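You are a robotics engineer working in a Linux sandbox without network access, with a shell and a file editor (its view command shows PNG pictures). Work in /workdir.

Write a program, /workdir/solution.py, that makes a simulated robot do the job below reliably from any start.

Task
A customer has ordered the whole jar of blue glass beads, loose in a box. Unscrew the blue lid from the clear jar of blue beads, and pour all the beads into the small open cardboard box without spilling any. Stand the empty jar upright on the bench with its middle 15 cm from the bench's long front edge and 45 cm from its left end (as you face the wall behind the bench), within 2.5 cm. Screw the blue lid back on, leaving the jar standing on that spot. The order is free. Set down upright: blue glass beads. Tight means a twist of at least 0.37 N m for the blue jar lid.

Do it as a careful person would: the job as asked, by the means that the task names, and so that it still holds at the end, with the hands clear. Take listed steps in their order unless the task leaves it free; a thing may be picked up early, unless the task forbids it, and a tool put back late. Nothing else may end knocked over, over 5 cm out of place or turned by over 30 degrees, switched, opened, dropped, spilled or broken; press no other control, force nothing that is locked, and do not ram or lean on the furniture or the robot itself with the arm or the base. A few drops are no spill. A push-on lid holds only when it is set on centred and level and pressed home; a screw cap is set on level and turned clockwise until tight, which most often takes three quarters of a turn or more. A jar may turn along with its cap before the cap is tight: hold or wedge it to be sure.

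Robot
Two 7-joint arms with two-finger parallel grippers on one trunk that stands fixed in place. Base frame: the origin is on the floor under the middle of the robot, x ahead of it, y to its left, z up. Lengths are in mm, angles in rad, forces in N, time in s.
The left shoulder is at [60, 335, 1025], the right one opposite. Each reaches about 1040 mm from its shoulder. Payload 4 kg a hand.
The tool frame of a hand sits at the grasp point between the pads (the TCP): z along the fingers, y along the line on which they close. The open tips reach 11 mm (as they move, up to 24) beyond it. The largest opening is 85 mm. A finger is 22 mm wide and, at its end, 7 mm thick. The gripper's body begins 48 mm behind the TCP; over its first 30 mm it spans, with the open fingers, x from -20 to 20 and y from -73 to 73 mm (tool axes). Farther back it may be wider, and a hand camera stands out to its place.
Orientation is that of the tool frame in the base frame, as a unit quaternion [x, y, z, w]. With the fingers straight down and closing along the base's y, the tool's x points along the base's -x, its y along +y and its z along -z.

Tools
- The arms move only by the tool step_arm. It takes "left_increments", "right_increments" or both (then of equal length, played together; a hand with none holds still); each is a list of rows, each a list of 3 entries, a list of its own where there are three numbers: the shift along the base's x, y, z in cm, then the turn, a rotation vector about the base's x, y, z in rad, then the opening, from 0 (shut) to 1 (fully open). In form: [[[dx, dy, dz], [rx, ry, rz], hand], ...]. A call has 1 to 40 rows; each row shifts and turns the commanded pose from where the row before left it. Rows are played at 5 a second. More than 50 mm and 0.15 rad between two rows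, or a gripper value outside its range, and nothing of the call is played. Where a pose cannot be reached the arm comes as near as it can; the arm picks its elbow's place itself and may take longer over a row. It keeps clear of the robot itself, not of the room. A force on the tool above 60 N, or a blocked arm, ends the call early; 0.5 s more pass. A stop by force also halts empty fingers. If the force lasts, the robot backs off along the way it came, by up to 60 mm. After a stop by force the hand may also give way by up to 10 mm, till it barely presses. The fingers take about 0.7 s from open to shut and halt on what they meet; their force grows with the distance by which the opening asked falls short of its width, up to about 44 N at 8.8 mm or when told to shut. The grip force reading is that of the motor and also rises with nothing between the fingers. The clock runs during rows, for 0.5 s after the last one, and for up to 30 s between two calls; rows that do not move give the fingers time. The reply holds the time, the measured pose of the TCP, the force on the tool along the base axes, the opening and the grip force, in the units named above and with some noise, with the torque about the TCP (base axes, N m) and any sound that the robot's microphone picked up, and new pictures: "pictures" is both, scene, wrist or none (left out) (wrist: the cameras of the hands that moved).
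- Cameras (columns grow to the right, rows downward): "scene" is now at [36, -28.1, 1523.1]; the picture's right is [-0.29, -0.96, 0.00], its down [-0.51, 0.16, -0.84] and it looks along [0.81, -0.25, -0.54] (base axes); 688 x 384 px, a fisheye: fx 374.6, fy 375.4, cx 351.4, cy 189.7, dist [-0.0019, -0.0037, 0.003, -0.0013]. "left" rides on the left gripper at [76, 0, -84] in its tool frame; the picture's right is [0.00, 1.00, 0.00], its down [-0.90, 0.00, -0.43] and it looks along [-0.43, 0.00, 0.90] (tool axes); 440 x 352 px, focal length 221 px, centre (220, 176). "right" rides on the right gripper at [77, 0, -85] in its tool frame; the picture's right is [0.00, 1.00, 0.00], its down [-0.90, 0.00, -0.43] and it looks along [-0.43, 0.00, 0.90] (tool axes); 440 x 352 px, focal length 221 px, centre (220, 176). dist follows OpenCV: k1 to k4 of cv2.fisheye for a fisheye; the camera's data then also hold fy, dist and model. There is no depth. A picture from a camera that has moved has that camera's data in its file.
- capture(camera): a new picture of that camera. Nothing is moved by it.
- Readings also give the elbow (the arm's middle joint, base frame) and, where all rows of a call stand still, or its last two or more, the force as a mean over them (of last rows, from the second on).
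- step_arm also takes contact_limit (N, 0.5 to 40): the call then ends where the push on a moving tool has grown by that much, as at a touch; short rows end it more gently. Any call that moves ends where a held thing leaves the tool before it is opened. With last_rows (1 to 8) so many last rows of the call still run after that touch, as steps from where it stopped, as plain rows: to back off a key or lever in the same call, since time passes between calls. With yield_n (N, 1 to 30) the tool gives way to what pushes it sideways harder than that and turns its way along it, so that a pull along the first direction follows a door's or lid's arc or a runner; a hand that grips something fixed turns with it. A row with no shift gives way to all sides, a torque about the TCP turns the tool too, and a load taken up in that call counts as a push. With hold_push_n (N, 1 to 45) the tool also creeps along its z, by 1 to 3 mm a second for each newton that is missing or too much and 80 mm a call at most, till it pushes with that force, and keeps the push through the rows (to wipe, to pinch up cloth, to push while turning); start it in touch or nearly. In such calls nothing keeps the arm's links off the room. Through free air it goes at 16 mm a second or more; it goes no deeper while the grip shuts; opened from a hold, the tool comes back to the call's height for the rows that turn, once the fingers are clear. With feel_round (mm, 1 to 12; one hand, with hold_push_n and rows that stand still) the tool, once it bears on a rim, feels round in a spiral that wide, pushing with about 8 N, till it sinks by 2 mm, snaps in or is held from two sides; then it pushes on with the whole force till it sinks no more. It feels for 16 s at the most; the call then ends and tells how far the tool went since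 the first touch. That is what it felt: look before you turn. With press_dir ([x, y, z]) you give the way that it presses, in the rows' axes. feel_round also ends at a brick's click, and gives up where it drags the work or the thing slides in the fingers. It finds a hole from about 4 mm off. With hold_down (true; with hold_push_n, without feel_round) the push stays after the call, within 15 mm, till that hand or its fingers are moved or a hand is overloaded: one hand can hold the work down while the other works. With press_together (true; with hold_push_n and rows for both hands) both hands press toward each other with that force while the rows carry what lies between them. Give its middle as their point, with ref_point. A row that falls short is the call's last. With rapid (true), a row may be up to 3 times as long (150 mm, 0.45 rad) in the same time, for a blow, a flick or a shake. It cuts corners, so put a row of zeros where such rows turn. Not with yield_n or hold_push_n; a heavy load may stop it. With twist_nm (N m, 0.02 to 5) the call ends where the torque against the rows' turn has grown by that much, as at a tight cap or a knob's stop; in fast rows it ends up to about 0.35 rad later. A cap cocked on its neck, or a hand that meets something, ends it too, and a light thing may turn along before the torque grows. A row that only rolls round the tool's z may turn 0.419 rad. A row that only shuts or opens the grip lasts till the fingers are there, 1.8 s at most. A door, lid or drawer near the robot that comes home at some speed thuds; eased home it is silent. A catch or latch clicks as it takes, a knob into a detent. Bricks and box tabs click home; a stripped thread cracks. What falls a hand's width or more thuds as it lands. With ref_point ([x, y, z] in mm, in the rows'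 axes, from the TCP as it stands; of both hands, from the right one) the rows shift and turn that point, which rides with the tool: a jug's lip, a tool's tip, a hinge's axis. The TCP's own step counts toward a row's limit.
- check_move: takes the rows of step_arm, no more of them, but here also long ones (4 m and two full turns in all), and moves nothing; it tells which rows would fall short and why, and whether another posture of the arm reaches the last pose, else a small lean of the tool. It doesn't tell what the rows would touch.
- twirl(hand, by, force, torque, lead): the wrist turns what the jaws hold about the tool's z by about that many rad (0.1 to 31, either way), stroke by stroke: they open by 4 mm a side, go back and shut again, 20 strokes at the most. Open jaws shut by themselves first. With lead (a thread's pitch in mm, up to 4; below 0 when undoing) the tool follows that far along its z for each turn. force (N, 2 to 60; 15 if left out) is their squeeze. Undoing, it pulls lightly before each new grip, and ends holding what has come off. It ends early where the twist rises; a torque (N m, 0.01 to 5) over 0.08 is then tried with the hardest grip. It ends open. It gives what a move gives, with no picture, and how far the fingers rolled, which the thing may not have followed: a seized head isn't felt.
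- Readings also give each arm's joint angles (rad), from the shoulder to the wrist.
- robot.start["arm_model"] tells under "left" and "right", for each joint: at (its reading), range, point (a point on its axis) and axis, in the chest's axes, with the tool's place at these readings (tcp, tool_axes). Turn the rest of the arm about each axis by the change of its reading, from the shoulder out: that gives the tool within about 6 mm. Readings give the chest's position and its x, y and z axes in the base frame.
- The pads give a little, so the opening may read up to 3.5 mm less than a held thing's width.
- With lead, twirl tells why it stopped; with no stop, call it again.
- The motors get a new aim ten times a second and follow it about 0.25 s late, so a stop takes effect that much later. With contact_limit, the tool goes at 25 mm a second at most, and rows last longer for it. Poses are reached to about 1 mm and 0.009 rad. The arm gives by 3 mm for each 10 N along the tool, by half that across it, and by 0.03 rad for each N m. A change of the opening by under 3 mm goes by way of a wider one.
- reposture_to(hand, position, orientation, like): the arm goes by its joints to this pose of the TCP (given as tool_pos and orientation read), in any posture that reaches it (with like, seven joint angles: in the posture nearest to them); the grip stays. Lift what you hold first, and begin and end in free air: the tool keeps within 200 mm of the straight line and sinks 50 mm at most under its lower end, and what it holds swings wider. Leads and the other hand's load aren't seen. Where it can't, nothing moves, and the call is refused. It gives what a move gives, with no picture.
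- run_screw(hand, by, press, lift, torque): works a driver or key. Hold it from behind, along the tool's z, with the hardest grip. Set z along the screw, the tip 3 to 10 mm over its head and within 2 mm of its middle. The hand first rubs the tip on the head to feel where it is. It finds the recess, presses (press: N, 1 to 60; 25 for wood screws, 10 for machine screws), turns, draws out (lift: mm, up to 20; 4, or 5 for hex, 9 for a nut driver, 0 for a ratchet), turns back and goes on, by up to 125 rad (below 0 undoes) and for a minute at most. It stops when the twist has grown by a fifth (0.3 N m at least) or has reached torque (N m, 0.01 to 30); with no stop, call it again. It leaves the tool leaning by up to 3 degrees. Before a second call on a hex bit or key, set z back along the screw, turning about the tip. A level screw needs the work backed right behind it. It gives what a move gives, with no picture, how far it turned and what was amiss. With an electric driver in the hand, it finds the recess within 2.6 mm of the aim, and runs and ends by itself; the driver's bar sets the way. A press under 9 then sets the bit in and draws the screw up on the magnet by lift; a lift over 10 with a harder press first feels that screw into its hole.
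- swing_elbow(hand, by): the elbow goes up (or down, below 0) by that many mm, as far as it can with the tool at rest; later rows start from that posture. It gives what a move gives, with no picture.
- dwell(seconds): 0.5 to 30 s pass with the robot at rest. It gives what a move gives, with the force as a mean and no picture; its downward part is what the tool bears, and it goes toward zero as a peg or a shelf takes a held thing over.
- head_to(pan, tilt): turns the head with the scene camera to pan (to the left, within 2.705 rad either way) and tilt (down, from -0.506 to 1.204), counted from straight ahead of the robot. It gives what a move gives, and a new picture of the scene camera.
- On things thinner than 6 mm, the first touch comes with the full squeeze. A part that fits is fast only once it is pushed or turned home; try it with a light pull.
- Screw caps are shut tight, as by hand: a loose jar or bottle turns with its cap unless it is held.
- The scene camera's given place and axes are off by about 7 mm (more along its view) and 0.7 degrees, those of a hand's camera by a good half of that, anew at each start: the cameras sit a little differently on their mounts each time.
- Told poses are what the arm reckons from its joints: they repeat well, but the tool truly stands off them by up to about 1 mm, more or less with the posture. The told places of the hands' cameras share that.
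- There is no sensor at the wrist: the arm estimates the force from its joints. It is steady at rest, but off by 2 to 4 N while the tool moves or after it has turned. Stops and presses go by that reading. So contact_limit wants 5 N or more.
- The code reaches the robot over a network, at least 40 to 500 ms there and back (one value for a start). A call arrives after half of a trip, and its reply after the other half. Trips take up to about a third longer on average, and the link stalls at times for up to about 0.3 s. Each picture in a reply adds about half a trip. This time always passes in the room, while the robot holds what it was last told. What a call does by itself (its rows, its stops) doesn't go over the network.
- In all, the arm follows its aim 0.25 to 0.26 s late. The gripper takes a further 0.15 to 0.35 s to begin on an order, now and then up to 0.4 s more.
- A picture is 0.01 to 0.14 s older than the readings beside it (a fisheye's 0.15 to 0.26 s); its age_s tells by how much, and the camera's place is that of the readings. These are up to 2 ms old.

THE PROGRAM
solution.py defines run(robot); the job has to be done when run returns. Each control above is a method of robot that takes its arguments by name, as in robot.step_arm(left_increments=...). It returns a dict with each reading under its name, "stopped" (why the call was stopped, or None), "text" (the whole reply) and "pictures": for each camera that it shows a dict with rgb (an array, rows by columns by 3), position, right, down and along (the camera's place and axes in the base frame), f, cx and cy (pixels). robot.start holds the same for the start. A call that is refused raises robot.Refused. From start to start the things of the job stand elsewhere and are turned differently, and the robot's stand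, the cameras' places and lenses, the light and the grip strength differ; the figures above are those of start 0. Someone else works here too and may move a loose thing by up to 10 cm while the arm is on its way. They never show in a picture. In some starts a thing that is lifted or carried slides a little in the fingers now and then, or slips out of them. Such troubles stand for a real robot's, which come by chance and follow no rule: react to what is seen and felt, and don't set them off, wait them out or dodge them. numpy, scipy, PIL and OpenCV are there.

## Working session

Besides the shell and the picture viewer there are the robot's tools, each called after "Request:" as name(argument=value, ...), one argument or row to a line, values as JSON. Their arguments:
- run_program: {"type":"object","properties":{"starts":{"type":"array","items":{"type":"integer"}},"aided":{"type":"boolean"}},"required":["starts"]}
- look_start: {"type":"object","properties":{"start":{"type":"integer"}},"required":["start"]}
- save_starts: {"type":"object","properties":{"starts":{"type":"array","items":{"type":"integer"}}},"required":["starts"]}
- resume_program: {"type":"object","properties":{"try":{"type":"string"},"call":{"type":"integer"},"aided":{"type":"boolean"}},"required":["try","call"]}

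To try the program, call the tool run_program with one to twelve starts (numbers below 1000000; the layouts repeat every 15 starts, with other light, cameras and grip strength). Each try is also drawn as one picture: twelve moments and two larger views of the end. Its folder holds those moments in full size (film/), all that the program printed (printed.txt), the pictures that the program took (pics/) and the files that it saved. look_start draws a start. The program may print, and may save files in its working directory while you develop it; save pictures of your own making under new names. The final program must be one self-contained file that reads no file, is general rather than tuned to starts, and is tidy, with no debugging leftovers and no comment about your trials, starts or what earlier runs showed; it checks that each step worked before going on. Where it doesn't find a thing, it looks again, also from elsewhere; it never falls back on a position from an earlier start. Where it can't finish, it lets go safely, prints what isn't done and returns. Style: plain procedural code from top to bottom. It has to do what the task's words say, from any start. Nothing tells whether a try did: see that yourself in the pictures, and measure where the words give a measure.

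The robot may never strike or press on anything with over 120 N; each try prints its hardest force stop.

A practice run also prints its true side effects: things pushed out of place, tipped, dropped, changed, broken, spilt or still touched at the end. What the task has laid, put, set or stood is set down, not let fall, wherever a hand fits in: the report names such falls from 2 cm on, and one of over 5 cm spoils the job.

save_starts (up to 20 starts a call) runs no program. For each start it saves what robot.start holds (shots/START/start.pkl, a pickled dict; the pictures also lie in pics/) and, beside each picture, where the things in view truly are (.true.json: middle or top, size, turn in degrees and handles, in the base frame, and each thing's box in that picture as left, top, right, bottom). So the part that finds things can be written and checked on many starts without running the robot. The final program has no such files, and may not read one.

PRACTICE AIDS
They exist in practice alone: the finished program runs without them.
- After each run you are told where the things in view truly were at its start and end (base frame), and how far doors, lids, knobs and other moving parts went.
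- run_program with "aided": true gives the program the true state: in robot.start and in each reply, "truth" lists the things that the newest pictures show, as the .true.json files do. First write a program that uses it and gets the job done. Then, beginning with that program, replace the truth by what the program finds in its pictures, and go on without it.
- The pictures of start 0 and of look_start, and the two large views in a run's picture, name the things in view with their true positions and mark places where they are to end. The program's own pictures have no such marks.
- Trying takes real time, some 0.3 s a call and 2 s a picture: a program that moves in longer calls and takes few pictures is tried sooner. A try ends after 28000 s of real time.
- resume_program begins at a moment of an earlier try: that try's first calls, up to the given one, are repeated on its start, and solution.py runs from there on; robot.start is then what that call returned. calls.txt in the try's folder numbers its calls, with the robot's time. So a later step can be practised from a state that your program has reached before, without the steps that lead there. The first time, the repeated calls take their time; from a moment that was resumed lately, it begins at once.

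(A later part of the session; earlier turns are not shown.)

```bash
cd /workdir; cat w/build.sh; wc -l w/a_head.py w/b_see.py w/c_move.py w/d_job.py; cat w/a_head.py
```

```text
#!/bin/bash
# dev: with logging; final: without
cd /workdir
if [ "$1" = final ]; then cat w/a_head.py w/b_see.py w/c_move.py w/d_job.py | grep -v '^ *dbg(' > solution.py
else cat w/a_head.py w/b_see.py w/c_move.py w/d_job.py $2 w/shim.py > solution.py; fi
python3 -c "import ast;ast.parse(open('solution.py').read())"; python3 -m pyflakes solution.py 2>/dev/null | grep -v dbg; wc -l solution.py
  103 w/a_head.py
  183 w/b_see.py
  114 w/c_move.py
  539 w/d_job.py
  939 total
"""Empty the jar of blue beads into the cardboard box, close it again and stand it on its spot.

Lengths are in mm and angles in rad, in the robot's base frame. The left hand fetches the jar to a work spot that
both arms reach, works the lid and finally takes the jar to its spot; the right hand holds the jar and pours.
"""
import cv2
import numpy as np
from scipy.optimize import minimize
from scipy.spatial.transform import Rotation

UP = np.array([0.0, 0.0, 1.0])
BENCH = 760.0
SPOT_FROM_CORNER = np.array([150.0, -450.0])
BOX_HALF, BOX_HEIGHT = 46.5, 30.0
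JAR_RADIUS, JAR_HEIGHT, NECK_RADIUS = 28.0, 93.0, 20.0

# The round blue parts: the lid on the jar, the ring that stays on the neck, and the lid alone.
CAP = {"radius": 23.25, "depth": 20.0, "hole": 0.0, "top": 96.4}
RING = {"radius": 23.4, "depth": 2.0, "hole": 20.6, "top": 79.0}
LID = {"radius": 23.25, "depth": 15.0, "hole": 0.0, "top": 15.0}

# Side grips on the jar: the tool's pitch and its height above the jar's foot.
CARRY_GRIP = (0.52, 45.0)
POUR_GRIP = (0.18, 44.0)
LEVEL_GRIP = (0.0, 56.5)
STAND_OFF = (0.75, 45.0)
BOX_MARGIN = {"left": 150.0, "right": 330.0}

LID_GRIP = 7.0
LID_OPENING = 0.8
LID_HOVER = BENCH + 130.0
LID_TWIST = 0.7
LID_YAW = -np.pi / 2
THREAD_PITCH = 3.0
CAMERA_OUT = 76.0
PARKING = (-15.0, 160.0)

# Outer points of a gripper that holds the jar, in its tool frame.
HAND_POINTS = np.array([(x, side * y, z) for side in (-1, 1) for x, y, z in (
    (11, 36, 20), (-11, 36, 20), (14, 50, -25), (-14, 50, -25), (20, 70, -50), (-20, 70, -50),
    (53, 40, -78), (-53, 40, -78), (95, 18, -70))], float)

SHOULDER = {"left": np.array([60.0, 335.0]), "right": np.array([60.0, -335.0])}
READY = {"left": np.array([500.0, 300.0, 1060.0]), "right": np.array([500.0, -130.0, 1060.0])}
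READY_JOINTS = {"left": [0, 0.4, 0, 1.6, 0, 0.6, 0], "right": [0.5, 0.4, 0, 1.6, -0.5, 0.6, 0]}
READY_PITCH = 0.8
WORK_REACH, WORK_TOLERANCE = 754.0, 14.0


# ---------------------------------------------------------------------------------------------------- geometry

def unit(vector):
    return vector / np.linalg.norm(vector, axis=-1, keepdims=True)


def apart(a, b):
    """The distance between two places, seen from above."""
    return float(np.hypot(a[0] - b[0], a[1] - b[1]))


def heading(yaw):
    return np.array([np.cos(yaw), np.sin(yaw), 0.0])


def bearing(hand, place):
    x, y = place[:2] - SHOULDER[hand]
    return np.arctan2(y, x)


def tool_frame(yaw, pitch, roll=0.0):
    """Tool axes with the fingers pointing along yaw and down by pitch; without roll the camera is on top."""
    z = np.cos(pitch) * heading(yaw) - np.sin(pitch) * UP
    y = heading(yaw - np.pi / 2)
    return np.c_[np.cross(y, z), y, z] @ Rotation.from_rotvec([0, 0, roll]).as_matrix()


def camera_axes(picture):
    return np.array([picture["right"], picture["down"], picture["along"]], float)


def project(picture, points):
    """Pixels of points in the base frame; NaN for those behind the camera."""
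    p = (np.asarray(points, float) - picture["position"]) @ camera_axes(picture).T
    flat = p[..., :2] / np.where(p[..., 2:] > 5, p[..., 2:], np.nan)
    if picture.get("model") == "fisheye":
        r = np.maximum(np.linalg.norm(flat, axis=-1, keepdims=True), 1e-9)
        a = np.arctan(r)
        flat = flat * a * (1 + sum(k * a ** (2 * i + 2) for i, k in enumerate(picture["dist"]))) / r
    return flat * [picture["f"], picture.get("fy", picture["f"])] + [picture["cx"] - 0.5, picture["cy"] - 0.5]


def sample(image, pixels):
    """Values of a float image at the pixels, NaN outside it."""
    grid = np.nan_to_num(pixels, nan=-9).astype(np.float32).reshape(-1, pixels.shape[-2], 2)
    parts = [cv2.remap(image, grid[i:i + 30000], None, cv2.INTER_LINEAR, borderValue=(np.nan,) * 4)
             for i in range(0, len(grid), 30000)]
    return np.concatenate(parts).reshape(pixels.shape[:-1] + image.shape[2:])


def level_grid(centre, height, yaw, xs, ys):
    """Points on a level plane around a centre; rows run along yaw and columns to the left of it."""
    return (np.r_[centre[:2], height] + xs[:, None, None] * heading(yaw)
            + ys[None, :, None] * heading(yaw + np.pi / 2))
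```

```bash
cd /workdir; cat w/b_see.py
```

```text
# ---------------------------------------------------------------------------------------------------- pictures

def smooth(picture, sigma=0.7):
    return cv2.GaussianBlur(picture["rgb"].astype(np.float32), (0, 0), sigma)


def blueness(picture):
    """1 where the picture has the strong blue of the lid and the beads, 0 elsewhere."""
    r, g, b = smooth(picture).transpose(2, 0, 1)
    return np.clip(((b - np.maximum(r, g)) / (b + 20) - 0.08) / 0.2, 0, 1)


def blue_tint(picture):
    r, g, b = smooth(picture, 1.0).transpose(2, 0, 1)
    return b - 0.3 * r - 0.7 * g


def own_hand(picture, holding=False):
    """The part of a hand camera's picture that its fingers, and a held jar, may cover."""
    mask = np.zeros(picture["rgb"].shape[:2], np.uint8)
    if picture.get("model") != "fisheye":
        finger = np.array([[0, 275], [80, 255], [112, 205], [160, 205], [160, 352], [0, 352]])
        cv2.fillPoly(mask, [finger, [440, 0] + finger * [-1, 1]], 1)
        if holding:
            cv2.fillPoly(mask, [np.array([[0, 275], [85, 240], [140, 190], [150, 105], [290, 105], [300, 190],
                                          [355, 240], [440, 275], [440, 352], [0, 352]])], 1)
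    return mask > 0


def run_mean(values, shape, anchor, least):
    """Mean of the known values in a window at each cell; 0 where too few are known."""
    known = np.isfinite(values).astype(np.float32)
    total, count = (cv2.boxFilter(v, -1, shape[::-1], anchor=anchor[::-1], normalize=False,
                                  borderType=cv2.BORDER_CONSTANT) for v in (np.nan_to_num(values), known))
    return np.where(count >= least, total / np.maximum(count, 1), 0)


def find_corner(picture):
    """The bench's front left corner and the yaw of its ends, from where its warm wood stops; or None."""
    r, g, b = smooth(picture).transpose(2, 0, 1)
    warm = np.where(own_hand(picture), np.nan, np.clip((r - b) / (r + 10), 0.1, 0.7)).astype(np.float32)
    xs, ys = np.arange(-150, 450, 2.0), np.arange(-500, 600, 2.0)
    best, found = 0.0, None
    for yaw in np.radians(np.arange(-8, 8.1, 0.5)):
        grid = level_grid(picture["position"], BENCH, yaw, xs, ys)
        view = sample(warm, project(picture, grid))
        front, sharp_front = (run_mean(np.roll(view, -n, 0) - np.roll(view, n, 0), (1, 190), (0, 189), 40)
                              for n in (3, 1))
        end, sharp_end = (run_mean(np.roll(view, n, 1) - np.roll(view, -n, 1), (90, 1), (0, 0), 30)
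                          for n in (3, 1))
        score = np.minimum(front, end) + 0.25 * (front + end + sharp_front + sharp_end)
        cell = np.unravel_index(np.argmax(score), score.shape)
        if score[cell] > best and min(front[cell], end[cell]) > 0.07:
            best, found = score[cell], (grid[cell][:2], yaw)
    return found


def match_box(picture, centre, reach, yaws, step, holding):
    """The best fit of the box's square rim near a point: its score, middle and yaw."""
    r, g, b = (smooth(picture, 0.6) + 8).transpose(2, 0, 1)
    brown = ((r > g) & (g > b) & (r > 1.25 * b)).astype(np.float32)
    layers = np.dstack([np.log(r + g + b), (r - b) / r, brown])
    layers[own_hand(picture, holding)] = np.nan
    half, length = int(round(BOX_HALF / step)), int(80 / step) // 2 * 2 + 1
    pixel = np.linalg.norm(np.r_[centre, BENCH + BOX_HEIGHT] - picture["position"]) / picture["f"]
    gap = int(round(max(3.5, 2.2 * pixel) / step))
    cells = int(reach / step) + half + gap
    span = step * np.arange(-cells, cells + 1)
    inner = (slice(half + gap, -half - gap),) * 2
    best = (0.0, centre, 0.0)
    for yaw in yaws:
        grid = level_grid(centre, BENCH + BOX_HEIGHT, yaw, span, span)
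        light, warm, card = sample(layers, project(picture, grid)).transpose(2, 0, 1)
        rim = 0.0
        for axis, shape in enumerate(((1, length), (length, 1))):
            before, after, tint, seen = (
                run_mean(values, shape, (shape[0] // 2, shape[1] // 2), 20 / step) for values in (
                    light - np.roll(light, gap, axis), light - np.roll(light, -gap, axis),
                    np.roll(warm, gap, axis) - np.roll(warm, -gap, axis), np.isfinite(light).astype(np.float32)))
            for sign, inside, outside in ((1, before, after), (-1, after, before)):
                edge = np.clip(inside, 0, 0.3) + 0.5 * np.clip(outside, -0.1, 0.3) + 0.5 * np.minimum(abs(tint), 0.12)
                rim = rim + np.roll(seen * np.sqrt(np.maximum(edge, 0)), -sign * half, axis) / 4
        level, square, share = (run_mean(values, (length - 4,) * 2, (length // 2 - 2,) * 2, 10)
                                for values in (warm, warm ** 2, card))
        plain = np.clip(1.6 - np.sqrt(np.maximum(square - level ** 2, 0)) / 0.06, 0, 1)
        score = (rim * plain * share)[inner]
        cell = np.unravel_index(np.argmax(score), score.shape)
        if score[cell] > best[0]:
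            best = (score[cell], grid[inner][cell][:2], yaw)
    return best


def find_box(picture, centre, reach, holding=False):
    """The middle of the empty box within reach of a point, or None."""
    _, middle, yaw = match_box(picture, centre, reach, np.radians(np.arange(0, 90, 4)), 2.0, holding)
    score, middle, _ = match_box(picture, middle, 6, yaw + np.radians(np.arange(-4, 5)), 0.775, holding)
    dbg("box", score, middle)
    return middle if score > (0.15 if holding else 0.38) else None


def contrast(picture, image, part, tops, axes, gap):
    """By how much the image is higher inside the outline of a round part than outside, for each of its poses."""
    tops, axes = tops[:, None], np.reshape(axes, (-1, 1, 3))
    across = unit(np.cross(axes, picture["right"]))
    angles = np.linspace(0, 2 * np.pi, 40, endpoint=False)[:, None]
    spokes = np.cos(angles) * across + np.sin(angles) * np.cross(axes, across)
    steps = []
    for radius, sign in ((part["radius"], 1), (part["hole"], -1)):
        if radius:
            upper, lower = (project(picture, tops - drop * axes + radius * spokes) for drop in (0, part["depth"]))
            out = unit(np.roll(upper, 1, 1) - np.roll(upper, -1, 1))[..., ::-1] * [1, -1]
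            out *= sign * np.sign(np.sum(out * (upper - upper.mean(1, keepdims=True)), -1, keepdims=True))
            edge = np.where(np.sum((upper - lower) * out, -1, keepdims=True) > 0, upper, lower)
            steps.append(sample(image, edge - gap * out) - sample(image, edge + gap * out))
    return np.nan_to_num(steps).mean((0, 2))


def fit_round(picture, part, top, axis, shifts, leans=()):
    """Fit a round blue part that may shift and lean as far as the given vectors: its top's middle and its axis."""
    free = np.array([np.r_[v, 0, 0, 0] for v in shifts] + [np.r_[0, 0, 0, 30 * v] for v in leans])
    reach = np.linalg.norm(free, axis=1)

    def poses(amounts):
        moved = np.atleast_2d(amounts) / reach @ free
        return top + moved[:, :3], unit(axis + moved[:, 3:] / 30)

    tint = blue_tint(picture)
    grid = np.stack(np.meshgrid(*(np.arange(-n, n + 1) * 1.5 for n in reach // 1.5)), -1).reshape(-1, len(reach))
    best = grid[np.argmax(contrast(picture, np.maximum(tint, 0), part, *poses(grid), 2.5))]
    for size in (1.5, 0.5):
        simplex = np.vstack([best, best + size * np.eye(len(best))])
        best = minimize(lambda x: -contrast(picture, tint, part, *poses(x), 1.2)[0], best, method="Nelder-Mead",
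                        options={"initial_simplex": simplex, "xatol": 0.02, "fatol": 0.01}).x
    tops, axes = poses(best)
    dbg("fit", contrast(picture, blueness(picture), part, tops, axes, 2.5)[0], tops[0], axes[0] * 57.3)
    if contrast(picture, blueness(picture), part, tops, axes, 2.5)[0] < 0.55:
        return None, None
    return tops[0], axes[0]


def fit_held(picture, part, top, axis, shifts, lean):
    """Fit a round part between the fingers; a lean too slight to be told from noise counts as none."""
    top, leaning = fit_round(picture, part, top, axis, shifts, [lean])
    if top is not None and leaning @ axis > np.cos(0.07):
        return fit_round(picture, part, top, axis, 3 * unit(np.array(shifts)))
    return top, leaning


def find_round(picture, part, centre, reach):
    """The top's middle of a round blue part that stands on the bench within reach of a point, or None."""
    span = np.arange(-reach, reach + 1, 2.0)
    tops = level_grid(centre, BENCH + part["top"], 0.0, span, span).reshape(-1, 3)
    radius = (part["radius"] + part["hole"]) / 2
    probes = radius * np.array([heading(a) for a in np.arange(8) * np.pi / 4])
    strong = np.clip(blue_tint(picture), 0, 100)
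    filled = np.nan_to_num(sample(strong, project(picture, tops[:, None] + probes))).mean(1)
    tops = tops[np.argsort(-filled)[:2500]]
    gap = 2.0 if part["hole"] else max(1.5, 3 * picture["f"] / np.linalg.norm(tops[0] - picture["position"]))
    top = tops[np.argmax(contrast(picture, strong, part, tops, UP, gap))]
    if picture.get("model") == "fisheye":
        return fit_round(picture, part, top, UP, 3 * np.eye(3)[:2])[0]
    right, down, _ = camera_axes(picture)
    top, _ = fit_round(picture, part, top, UP, [5 * right, 5 * down, 21 * unit(top - picture["position"])])
    if top is None or abs(top[2] - BENCH - part["top"]) > 12 + 0.04 * np.linalg.norm(top - picture["position"]):
        return None
    return top


def at_height(picture, seen, height):
    """A seen point set to its known height along the camera's view, where the camera's place is least certain."""
    along = np.array(picture["along"], float)
    return seen - along * (seen[2] - height) / along[2]


def beads_seen(picture, foot):
    """Whether beads lie on the jar's bottom, in a picture from straight above its mouth."""
    rim = np.array([foot + 25 * heading(a) + 4 * UP for a in np.arange(24) * np.pi / 12])
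    bottom = np.zeros(picture["rgb"].shape[:2], np.uint8)
    cv2.fillPoly(bottom, [np.round(project(picture, rim)).astype(np.int32)], 1)
    dbg("beads", np.sum(blueness(picture)[bottom > 0] > 0.3))
    return np.sum(blueness(picture)[bottom > 0] > 0.3) > 4
```

```bash
cd /workdir; cat w/c_move.py
```

```text
# ------------------------------------------------------------------------------------------------------- moves

def pose(rig, hand):
    """The measured place and axes of a hand's tool."""
    now = rig["now"]
    return np.array(now[hand + "_tool_pos"], float), Rotation.from_quat(now[hand + "_orientation"]).as_matrix()


def width(rig, hand):
    return rig["now"][hand + "_grip_width"]


def aim(rig, hand):
    """The commanded pose of a hand; the measured one where a stop or a press has parted the two."""
    (place, frame), (wanted, axes) = pose(rig, hand), rig["aim"][hand]
    if np.linalg.norm(place - wanted) > 2.0 or Rotation.from_matrix(frame @ axes.T).magnitude() > 0.025:
        rig["aim"][hand] = (place, frame)
    return rig["aim"][hand]


def follow(rig, hand, poses, rest=1, **options):
    """Pass through the poses, one a row; the reason why the arm stopped early, or None."""
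    rows = []
    for place, frame in poses:
        last_place, last_frame = rig["aim"][hand] if rows else aim(rig, hand)
        turn = Rotation.from_matrix(frame @ last_frame.T).as_rotvec()
        rows.append([((place - last_place) / 10).tolist(), turn.tolist(), rig["opening"][hand]])
        rig["aim"][hand] = (place, frame)
    rows += [[[0, 0, 0], [0, 0, 0], rig["opening"][hand]]] * rest
    for first in range(0, len(rows), 40):
        rig["now"] = rig["robot"].step_arm(**{hand + "_increments": rows[first:first + 40]}, **options)
        if rig["now"]["stopped"]:
            break
    return rig["now"]["stopped"]


def glide(rig, hand, place, frame=None, step=20.0, **options):
    """Go straight to a pose, by so many mm a row; the reason why the arm stopped early, or None."""
    start, axes = aim(rig, hand)
    turn = np.zeros(3) if frame is None else Rotation.from_matrix(frame @ axes.T).as_rotvec()
    count = int(max(np.linalg.norm(place - start) / step, np.linalg.norm(turn) / 0.1)) + 1
    shares = np.arange(1, count + 1) / count
    return follow(rig, hand, [(start + s * (place - start), Rotation.from_rotvec(s * turn).as_matrix() @ axes)
                              for s in shares], **options)


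def travel(rig, hand, place, frame=None, step=35.0):
    """Go to a pose through free air, and make sure that the hand got there."""
    for _ in range(3):
        stopped = glide(rig, hand, place, frame, step)
        if stopped and "force" in stopped:
            break
        if np.linalg.norm(pose(rig, hand)[0] - place) < 4.0:
            return
    raise RuntimeError(f"the {hand} hand did not get to {np.round(place)} ({stopped or 'out of reach'})")


def set_fingers(rig, hand, opening):
    rig["opening"][hand] = opening
    follow(rig, hand, [], rest=3)


def turn_wrist(rig, yaw):
    """Turn the upright left hand to a yaw, the way round that its last joint allows."""
    place, frame = aim(rig, "left")
    now = np.arctan2(frame[1, 0], frame[0, 0])
    now += 2 * np.pi * round((-rig["now"]["left_joint angles"][6] - now) / (2 * np.pi))
    if abs(yaw - now) > 0.005:
        yaws = np.linspace(now, yaw, int(abs(yaw - now) / 0.12) + 2)[1:]
        follow(rig, "left", [(place, tool_frame(a, np.pi / 2)) for a in yaws])


def unfold(rig, hand):
    """Bring an arm by its joints into the posture from which it works."""
    frame = tool_frame(0.0, READY_PITCH)
    rig["now"] = rig["robot"].reposture_to(hand=hand, position=READY[hand].tolist(), like=READY_JOINTS[hand],
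                                           orientation=Rotation.from_matrix(frame).as_quat().tolist())
    rig["aim"][hand] = (READY[hand], frame)


def go_ready(rig, hand, aside=0.0):
    travel(rig, hand, READY[hand] + [0, aside, 0], tool_frame(0.0, READY_PITCH))


def look(rig, camera):
    """A new picture, with the hand camera's place corrected by what has been learnt about it."""
    picture = dict(rig["robot"].capture(camera=camera)["pictures"][camera])
    picture["position"] = np.array(picture["position"], float)
    if camera in rig["trim"]:
        picture["position"] += pose(rig, camera)[1] @ rig["trim"][camera]
    return picture


def trim_camera(rig, hand, seen, true):
    rig["trim"][hand] = rig["trim"][hand] + (true - seen) @ pose(rig, hand)[1]
    dbg("trim", hand, rig["trim"][hand])


def search(rig, hand, finder, name):
    """Look for a thing with a hand's camera from several places above the bench, and at last with the head's."""
    for aside in (0.0, -160.0, 130.0):
        go_ready(rig, hand, aside)
        found = finder(look(rig, hand))
        if found is not None:
            return found
    go_ready(rig, hand)
    for pan in (0.1, -0.3, 0.4):
        rig["now"] = rig["robot"].head_to(pan=pan, tilt=0.75)
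        found = finder(look(rig, "scene"))
        if found is not None:
            return found
    raise RuntimeError(f"{name} is nowhere to be seen")
```

```bash
cd /workdir; cat w/d_job.py
```

```text
# --------------------------------------------------------------------------------------------------- the bench

def on_bench(rig, offset):
    """The place at an offset from the bench's front left corner."""
    corner, yaw = rig["bench"]
    return corner + (offset[0] * heading(yaw) + offset[1] * heading(yaw + np.pi / 2))[:2]


def survey(rig):
    """Find the bench's corner, the box and the jar, and choose the work spot."""
    for hand in ("left", "right"):
        unfold(rig, hand)
    rig["bench"] = search(rig, "left", find_corner, "the bench's corner")
    dbg("bench", *rig["bench"])
    search_box(rig)
    search_jar(rig, "left")
    rig["work"] = np.array([min(on_bench(rig, (100.0, -300.0))[0], WORK_REACH),
                            np.clip(rig["box"][1] + 250, 290.0, 340.0)])


def sight_corner(rig):
    """Place the bench's corner exactly, from straight above its front edge."""
    for inset in (230.0, 150.0, 70.0):
        travel(rig, "left", np.r_[on_bench(rig, (-35.0, -inset)), BENCH + 260], tool_frame(0.0, 1.12))
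        found = find_corner(look(rig, "left"))
        if found is not None and apart(found[0], rig["bench"][0]) < 50:
            rig["bench"] = found
            dbg("bench", *rig["bench"])
            return


def search_box(rig):
    rig["box"] = search(rig, "right", lambda p: find_box(p, on_bench(rig, (160.0, -750.0)), 450), "the box")


def sight_box(rig):
    """Place the box from close above it, with the empty right hand; how far it is from where it was."""
    before = rig["box"]
    for _ in range(4):
        frame = tool_frame(bearing("right", rig["box"]), 0.85)
        travel(rig, "right", np.r_[rig["box"], BENCH + 60] - 200 * frame[:, 2], frame)
        box = find_box(look(rig, "right"), rig["box"], 120)
        if box is None:
            search_box(rig)
            continue
        moved, rig["box"] = apart(box, rig["box"]), box
        if moved < 40:
            return apart(box, before)
    raise RuntimeError("the box cannot be made out from near by")


# ----------------------------------------------------------------------------------------------------- the jar

def spot_jar(rig, picture, centre, reach):
    """The foot of the standing jar within reach of a point, or None."""
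    top = find_round(picture, rig["top"], centre, reach)
    return None if top is None else at_height(picture, top, BENCH + rig["top"]["top"])[:2]


def search_jar(rig, hand):
    rig["jar"] = search(rig, hand, lambda p: spot_jar(rig, p, on_bench(rig, (170.0, -480.0)), 330), "the upright jar")


def jar_is_there(rig, hand, tolerance):
    """Look for the jar where it was; if it is elsewhere, back the hand away, note its new place and say False."""
    jar = spot_jar(rig, look(rig, hand), rig["jar"], 130)
    dbg("jar", jar, rig["jar"])
    there = jar is not None and apart(jar, rig["jar"]) < tolerance
    if not there:
        withdraw(rig, hand)
    if jar is None:
        search_jar(rig, hand)
    else:
        rig["jar"] = jar
    return there


def grip_pose(hand, jar, grip, back=0.0):
    """The tool's pose for a side grip on a jar that stands at a place, or that far back from it."""
    pitch, height = grip
    frame = tool_frame(bearing(hand, jar), pitch)
    return np.r_[jar, BENCH + height] - (back + 6 * np.sin(pitch)) * frame[:, 2], frame


def withdraw(rig, hand):
    """Back the open hand away from the jar's place, if it is near it."""
    place = pose(rig, hand)[0]
    if apart(place, rig["jar"]) < 75 and place[2] < BENCH + 125:
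        line = heading(bearing(hand, place))[:2]
        centre = place[:2] + line * max((rig["jar"] - place[:2]) @ line, 0)
        travel(rig, hand, *grip_pose(hand, centre, (CARRY_GRIP[0], 50.0), 65.0), 15.0)
        travel(rig, hand, *grip_pose(hand, centre, STAND_OFF, 130.0))


def grip_jar(rig, hand, grip):
    """Take the standing jar in a side grip, looking again at each step of the way in; False if that failed."""
    release(rig, hand)
    stages = [(STAND_OFF, 130.0, 35.0), (CARRY_GRIP, 65.0, 20.0), (CARRY_GRIP, 30.0, 12.0), (grip, 0.0, 10.0)]
    gaps = [np.linalg.norm(grip_pose(hand, rig["jar"], stage, back)[0] - pose(rig, hand)[0])
            for stage, back, _ in stages]
    for stage, back, step in stages[np.argmin(gaps) if min(gaps) < 30 else 0:]:
        travel(rig, hand, *grip_pose(hand, rig["jar"], stage, back), step)
        if not jar_is_there(rig, hand, 40 if stage is STAND_OFF else 12):
            return False
    if apart(grip_pose(hand, rig["jar"], grip)[0], pose(rig, hand)[0]) > 2:
        travel(rig, hand, *grip_pose(hand, rig["jar"], grip), 5.0)
    set_fingers(rig, hand, 0.0)
    place, frame = pose(rig, hand)
    picture = look(rig, hand)
    seen = find_round(picture, rig["top"], rig["jar"], 24)
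    if seen is None or abs(width(rig, hand) - 2 * JAR_RADIUS) > 4.5:
        release(rig, hand)
        withdraw(rig, hand)
        return False
    top = at_height(picture, seen, BENCH + rig["top"]["top"])
    top -= (top - place) @ frame[:, 1] * frame[:, 1]
    trim_camera(rig, hand, seen, top)
    rig["jar"] = top[:2]
    rig["held"] = {"hand": hand, "foot": (np.r_[top[:2], BENCH] - place) @ frame, "axis": UP @ frame}
    return True


def release(rig, hand):
    if rig["opening"][hand] < 1:
        set_fingers(rig, hand, 1.0)
    rig["held"] = None


def jar_foot(rig):
    place, frame = pose(rig, rig["held"]["hand"])
    return place + frame @ rig["held"]["foot"]


def feel_jar(rig):
    """Measure anew how the jar sits in the hand, as it may slide there; False if it has slipped out."""
    held, part = rig["held"], rig["top"]
    if width(rig, held["hand"]) < 30:
        return False
    place, frame = pose(rig, held["hand"])
    axis = frame @ held["axis"]
    ahead = np.cross(axis, frame[:, 1])
    top, axis = fit_held(look(rig, held["hand"]), part, jar_foot(rig) + (part["top"] - 12) * axis, axis,
                         [24 * axis, 12 * ahead], 0.25 * ahead)
    if top is not None:
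        held.update(foot=(top - part["top"] * axis - place) @ frame, axis=axis @ frame)
    rig["jar"] = jar_foot(rig)[:2]
    dbg("held", held["foot"], held["axis"] * 57.3)
    return True


def grip_is_sound(rig):
    """Whether the fingers are still on the jar's straight wall."""
    held = rig["held"]
    return -held["foot"] @ held["axis"] < 54 and width(rig, held["hand"]) > 2 * JAR_RADIUS - 4.5


def upright_pose(rig, spot, lift):
    """The tool's pose that has the held jar upright, with its foot that far above a spot on the bench."""
    held = rig["held"]
    frame = tool_frame(bearing(held["hand"], spot), max(np.arctan2(-held["axis"][2], held["axis"][0]), 0.05))
    return np.r_[spot, BENCH + lift] - frame @ held["foot"], frame


def carry(rig, spot):
    """Carry the jar low over the bench to above a spot; False if it has to be gripped anew on the way."""
    hand = rig["held"]["hand"]
    start = jar_foot(rig)[:2]
    stops = np.linspace(start, spot, int(apart(start, spot) / 130) + 2)
    near_box = [apart(stop, rig["box"]) < BOX_MARGIN[hand] for stop in stops]
    for i, stop in enumerate(stops):
        high = any(near_box[max(i - 1, 0):i + 2])
        glide(rig, hand, *upright_pose(rig, stop, BOX_HEIGHT + 9 if high else 14.0), 15.0 if i else 6.0)
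        if not feel_jar(rig) or not (high or grip_is_sound(rig)):
            return False
    return True


def set_down(rig):
    """Stand the jar on the bench below it, if the hand still has it, and open the fingers."""
    hand = rig["held"]["hand"]
    for _ in range(3):
        if width(rig, hand) < 30:
            break
        glide(rig, hand, *upright_pose(rig, jar_foot(rig)[:2], -0.7), 5.0, contact_limit=10)
        if not feel_jar(rig) or jar_foot(rig)[2] < BENCH + 2:
            break
    release(rig, hand)


def bring_jar(rig, hand, spot, tolerance):
    """Stand the jar on a spot, and see that it is there; the open hand stays round it."""
    for _ in range(10):
        if grip_jar(rig, hand, CARRY_GRIP):
            carry(rig, spot)
            set_down(rig)
            if jar_is_there(rig, hand, 12) and apart(rig["jar"], spot) < tolerance:
                return
    raise RuntimeError("the jar could not be stood where it is wanted")


def hold_on_work_spot(rig, grip):
    """Have the right hand hold the jar while it stands on the work spot."""
    for _ in range(6):
        if apart(rig["jar"], rig["work"]) > WORK_TOLERANCE:
            bring_jar(rig, "right", rig["work"], WORK_TOLERANCE - 3)
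        if grip_jar(rig, "right", grip) and apart(rig["jar"], rig["work"]) <= WORK_TOLERANCE:
            return
    raise RuntimeError("the jar could not be held on the work spot")


def fetch_jar(rig):
    """Bring the jar to the work spot, and learn from its lid where both hand cameras truly sit."""
    for _ in range(4):
        bring_jar(rig, "left", rig["work"], WORK_TOLERANCE - 3)
        withdraw(rig, "left")
        travel(rig, "left", np.r_[rig["jar"] - [20, 0], BENCH + 165], tool_frame(0.0, np.pi / 2))
        if calibrate_left(rig) and calibrate_right(rig):
            return
        go_ready(rig, "right")
        lift_left(rig)
        search_jar(rig, "left")
    raise RuntimeError("the lid cannot be made out from above")


def calibrate_left(rig):
    """The upright left hand sees the lid from two opposite sides, so that its camera's error cancels."""
    travel(rig, "left", np.r_[rig["jar"], BENCH + 145])
    seen = []
    for yaw in (np.pi / 2, 0.0, LID_YAW):
        turn_wrist(rig, yaw)
        seen.append(find_round(look(rig, "left"), CAP, rig["jar"], 30))
    if any(top is None for top in seen):
        return False
    middle = np.r_[(seen[0] + seen[2])[:2] / 2, BENCH + CAP["top"]]
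    if apart(seen[1] - middle, np.cross(UP, seen[2] - middle)) > 3:
        return False
    trim_camera(rig, "left", seen[2], middle)
    rig["jar"] = middle[:2]
    return True


def calibrate_right(rig):
    """The right camera sees the lid together with the left one, which is exact by now."""
    travel(rig, "left", np.r_[rig["jar"] + [0, CAMERA_OUT], LID_HOVER])
    for stage, back in ((STAND_OFF, 130.0), (CARRY_GRIP, 65.0)):
        travel(rig, "right", *grip_pose("right", rig["jar"], stage, back), 25.0)
        exact, seen = (find_round(look(rig, hand), CAP, rig["jar"], 30) for hand in ("left", "right"))
        if exact is None or seen is None or apart(exact, rig["jar"]) > 3:
            return False
        trim_camera(rig, "right", seen, np.r_[rig["jar"], BENCH + CAP["top"]])
    return True


def lift_left(rig):
    """Take the upright, empty left hand up from the work spot."""
    travel(rig, "left", pose(rig, "left")[0] + [-40, 0, 45])
    turn_wrist(rig, 0.0)


# ----------------------------------------------------------------------------------------------------- the lid

def twirl(rig, **options):
    rig["now"] = rig["robot"].twirl(hand="left", force=30, **options)
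    rig["aim"]["left"] = pose(rig, "left")
    return rig["now"]["stopped"] or ""


def has_lid(rig):
    return rig["opening"]["left"] == 0 and abs(width(rig, "left") - 2 * LID["radius"]) < 5


def left_to_height(rig, height, step, **options):
    glide(rig, "left", np.r_[aim(rig, "left")[0][:2], height], step=step, **options)


def watch_jar(rig):
    """Raise the left hand, put its camera straight over the jar and take a picture."""
    if pose(rig, "left")[0][2] < LID_HOVER - 3:
        left_to_height(rig, LID_HOVER, 12.0)
    glide(rig, "left", np.r_[rig["jar"] + [0, CAMERA_OUT], LID_HOVER], step=15.0)
    turn_wrist(rig, LID_YAW)
    return look(rig, "left")


def undo_lid(rig, top):
    """Grip the lid on the held jar and turn it off its thread."""
    set_fingers(rig, "left", LID_OPENING)
    travel(rig, "left", np.r_[top[:2], LID_HOVER], tool_frame(LID_YAW, np.pi / 2), 20.0)
    left_to_height(rig, BENCH + CAP["top"] + LID_GRIP, 5.0, contact_limit=10)
    for _ in range(2):
        if "come off" in twirl(rig, by=-12.0, lead=-THREAD_PITCH):
            break
    rig["opening"]["left"] = 0.0 if width(rig, "left") < 2 * LID["radius"] + 4 else LID_OPENING


def unscrew(rig):
    """Take the lid off the jar, and keep it in the left hand."""
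    for _ in range(4):
        hold_on_work_spot(rig, LEVEL_GRIP)
        top = find_round(watch_jar(rig), CAP, rig["jar"], 20)
        if top is not None:
            undo_lid(rig, top)
        if find_round(watch_jar(rig), RING, rig["jar"], 12) is not None:
            rig["top"] = RING
            return secure_lid(rig)
    raise RuntimeError("the lid did not come off")


def park_lid(rig):
    """Hold the lid just above the bench, out of the right hand's way."""
    place = pose(rig, "left")[0]
    if apart(place, rig["work"] + PARKING) > 10:
        left_to_height(rig, LID_HOVER, 12.0)
        glide(rig, "left", np.r_[rig["work"] + PARKING, LID_HOVER], step=20.0)
        place = pose(rig, "left")[0]
    if place[2] > BENCH + 40:
        left_to_height(rig, BENCH + 36, 15.0)


def lay_lid_down(rig):
    park_lid(rig)
    left_to_height(rig, BENCH + LID["top"] + LID_GRIP + 2, 4.0, contact_limit=6)
    set_fingers(rig, "left", LID_OPENING)


def feel_lid(rig):
    """The middle of the held lid's top, if it sits squarely in the left hand; else None."""
    if not has_lid(rig):
        return None
    place, frame = pose(rig, "left")
    x, y, z = frame.T
    top, axis = fit_held(look(rig, "left"), LID, place + LID_GRIP * z, -z, [9 * x, 2 * y, 12 * z], 0.15 * x)
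    if top is None:
        return None
    offset = (top - place) @ frame
    dbg("lid", offset, axis @ frame * 57.3)
    square = abs(offset[0]) < 3 and offset[2] < LID_GRIP + 8 and abs(axis @ x) < 0.02
    return top - offset[1] * y if square else None


def search_lid(rig):
    """Look for the lid on the bench, from several places round the work spot."""
    left_to_height(rig, LID_HOVER + 15, 15.0)
    for offset in (PARKING, (-25.0, CAMERA_OUT), (-40.0, 220.0)):
        travel(rig, "left", np.r_[rig["work"] + offset, LID_HOVER + 15])
        lid = find_round(look(rig, "left"), LID, rig["work"] + offset, 200)
        if lid is not None:
            return lid
    raise RuntimeError("the lid is nowhere to be seen")


def secure_lid(rig):
    """Have the lid squarely in the left hand, gripping it anew on the bench if need be."""
    for _ in range(5):
        if feel_lid(rig) is not None:
            return
        if has_lid(rig):
            lay_lid_down(rig)
        set_fingers(rig, "left", LID_OPENING)
        lid = search_lid(rig)
        for height in (LID_HOVER + 15, BENCH + 50):
            travel(rig, "left", np.r_[lid[:2], height], step=20.0)
            lid = find_round(look(rig, "left"), LID, lid[:2], 120)
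            if lid is None or apart(lid, pose(rig, "left")[0]) > 8:
                break
        else:
            glide(rig, "left", np.r_[lid[:2], BENCH + LID["top"] + LID_GRIP + 2], step=5.0, contact_limit=10)
            set_fingers(rig, "left", 0.0)
            left_to_height(rig, BENCH + 36, 5.0)
    raise RuntimeError("the lid could not be picked up")


def seat_lid(rig):
    """Set the held lid over the jar's neck and press it on; False if it has not sunk on to the thread."""
    ring = find_round(watch_jar(rig), RING, rig["jar"], 12)
    dbg("ring from left", ring, rig["jar"])
    if ring is None:
        return False
    glide(rig, "left", np.r_[ring[:2], LID_HOVER], step=12.0)
    lid = feel_lid(rig)
    if lid is None:
        return False
    home = ring + (CAP["top"] - RING["top"]) * UP
    glide(rig, "left", aim(rig, "left")[0] + home + 8 * UP - lid, step=4.0, contact_limit=8)
    for options in ({}, {"feel_round": 4}):
        follow(rig, "left", [], rest=10, hold_push_n=6, **options)
        lid = feel_lid(rig)
        dbg("seated", lid, home)
        if lid is not None and lid[2] < home[2] + 6.5:
            return True
    return False


def lid_is_home(rig):
    """Whether the right camera sees the lid level and right down on the jar."""
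    frame = pose(rig, "right")[1]
    level = BENCH + CAP["top"]
    top, axis = fit_round(look(rig, "right"), CAP, np.r_[rig["jar"], level], UP, 5 * frame.T, 0.1 * frame.T[1:])
    dbg("closed", top, axis)
    return top is not None and top[2] < level + 2 and axis[2] > np.cos(0.07)


def screw_on(rig):
    """Set the lid on the held jar, turn it tight and see that it sits home."""
    for _ in range(5):
        secure_lid(rig)
        if seat_lid(rig):
            tight = "torque asked" in twirl(rig, by=12.0, lead=THREAD_PITCH, torque=LID_TWIST)
            turned = rig["now"]["fingers rolled"]
            rig["opening"]["left"] = LID_OPENING
            top = find_round(watch_jar(rig), CAP, rig["jar"], 20)
            if tight and turned > 2.5 and lid_is_home(rig):
                rig["top"] = CAP
                return
            if top is not None:
                undo_lid(rig, top)
        watch_jar(rig)
        hold_on_work_spot(rig, LEVEL_GRIP)
    raise RuntimeError("the lid did not go on tight")


# ---------------------------------------------------------------------------------------------------- the pour

def pour_pose(rig, roll):
    """The tool's pose at a roll, with the jar's lip over the box and all parts just above its rim."""
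    frame = tool_frame(bearing("right", rig["box"]), np.interp(roll, (2.15, 2.85), (0.42, 0.25)), roll)
    foot, axis = frame @ rig["held"]["foot"], frame @ rig["held"]["axis"]
    downhill = unit(axis[2] * axis - UP)
    lip = foot + JAR_HEIGHT * axis + NECK_RADIUS * downhill
    wall = [foot + height * axis + JAR_RADIUS * downhill for height in (0.0, 72.0)]
    lowest = min(np.min(HAND_POINTS @ frame[2]), lip[2], wall[0][2], wall[1][2])
    place = rig["box"] - 16 * unit(axis[:2]) - lip[:2]
    return np.r_[place, BENCH + BOX_HEIGHT + 5 - lowest], frame


def roll_to(rig, first, last, step, rest=1):
    """Roll the jar over the box between two angles in degrees; False if it is no longer held well."""
    rolls = np.radians(np.linspace(first, last, int(abs(last - first) / step) + 2))
    if not glide(rig, "right", *pour_pose(rig, rolls[0]), 15.0, rest=0):
        follow(rig, "right", [pour_pose(rig, roll) for roll in rolls[1:]], rest=rest)
    return feel_jar(rig) and grip_is_sound(rig)


def pour(rig, trusted):
    """Take the jar to the box, tip it out and bring it back; False if the box is not seen where it was."""
    yaw = bearing("right", rig["box"]) - 0.35
    beside, view = (rig["box"] + (left * heading(yaw + np.pi / 2) - back * heading(yaw))[:2]
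                    for left, back in ((115, 40), (95, 60)))
    box_stays = True
    if carry(rig, beside) and grip_is_sound(rig):
        glide(rig, "right", np.r_[view, BENCH + 115], tool_frame(yaw, 0.7, 0.8), 15.0)
        box = None if trusted else find_box(look(rig, "right"), rig["box"], 110, holding=True)
        box_stays = trusted or (box is not None and apart(box, rig["box"]) < 12)
        if box_stays and feel_jar(rig) and roll_to(rig, 60, 85, 4.0):
            rig["pours"] += 1
            follow(rig, "right", [pour_pose(rig, roll) for roll in np.radians(np.arange(86, 166, 1.3))], rest=6)
            roll_to(rig, 165, 45, 5.0)
        if feel_jar(rig):
            glide(rig, "right", *upright_pose(rig, beside, BOX_HEIGHT + 12), 12.0)
    if feel_jar(rig):
        carry(rig, rig["work"])
    set_down(rig)
    return box_stays


def empty_jar(rig):
    """Pour until the jar, back on the work spot, shows no bead."""
    doubted = False
    for _ in range(6):
        park_lid(rig)
        release(rig, "right")
        trusted = rig["pours"] > 0
        if not trusted:
            withdraw(rig, "right")
            trusted = sight_box(rig) < 6 and doubted
        hold_on_work_spot(rig, POUR_GRIP)
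        doubted = not pour(rig, trusted)
        if rig["pours"]:
            hold_on_work_spot(rig, LEVEL_GRIP)
            secure_lid(rig)
            if not beads_seen(watch_jar(rig), np.r_[rig["jar"], BENCH]):
                return
    raise RuntimeError("beads are left in the jar")


# ----------------------------------------------------------------------------------------------------- the job

def stand_on_spot(rig):
    """Stand the closed jar on its spot, and see it there with the hands clear."""
    release(rig, "right")
    withdraw(rig, "right")
    go_ready(rig, "right")
    lift_left(rig)
    sight_corner(rig)
    spot = on_bench(rig, SPOT_FROM_CORNER)
    for _ in range(3):
        bring_jar(rig, "left", spot, 7.0)
        withdraw(rig, "left")
        if jar_is_there(rig, "left", 5.0):
            return go_ready(rig, "left")
    raise RuntimeError("the jar does not stay on its spot")


def let_go(rig):
    """Put down whatever is held and raise the hands."""
    if rig["held"]:
        hand = rig["held"]["hand"]
        if feel_jar(rig) and jar_foot(rig)[2] > BENCH + 4:
            carry(rig, rig["work"])
            set_down(rig)
        release(rig, hand)
        withdraw(rig, hand)
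    if has_lid(rig):
        lay_lid_down(rig)
    for hand in ("left", "right"):
        place = pose(rig, hand)[0]
        glide(rig, hand, np.r_[place[:2], max(place[2], BENCH + 150)])


def run(robot):
    rig = {"robot": robot, "now": robot.start, "opening": {"left": 1.0, "right": 1.0},
           "trim": {"left": np.zeros(3), "right": np.zeros(3)}, "top": CAP, "held": None, "pours": 0}
    rig["aim"] = {hand: pose(rig, hand) for hand in ("left", "right")}
    steps = [("find the jar and the box", survey), ("fetch the jar", fetch_jar), ("unscrew the lid", unscrew),
             ("pour the beads into the box", empty_jar), ("screw the lid back on", screw_on),
             ("stand the jar on its spot", stand_on_spot)]
    for index, (_, step) in enumerate(steps):
        try:
            step(rig)
        except (RuntimeError, robot.Refused) as trouble:
            print(f"Stopped: {trouble}. Not done: {'; '.join(name for name, _ in steps[index:])}.")
            try:
                let_go(rig)
            except (RuntimeError, robot.Refused) as further:
                print(f"The hands could not be cleared: {further}.")
            return
    print("Done: the jar is poured out into the box, closed and on its spot.")
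```

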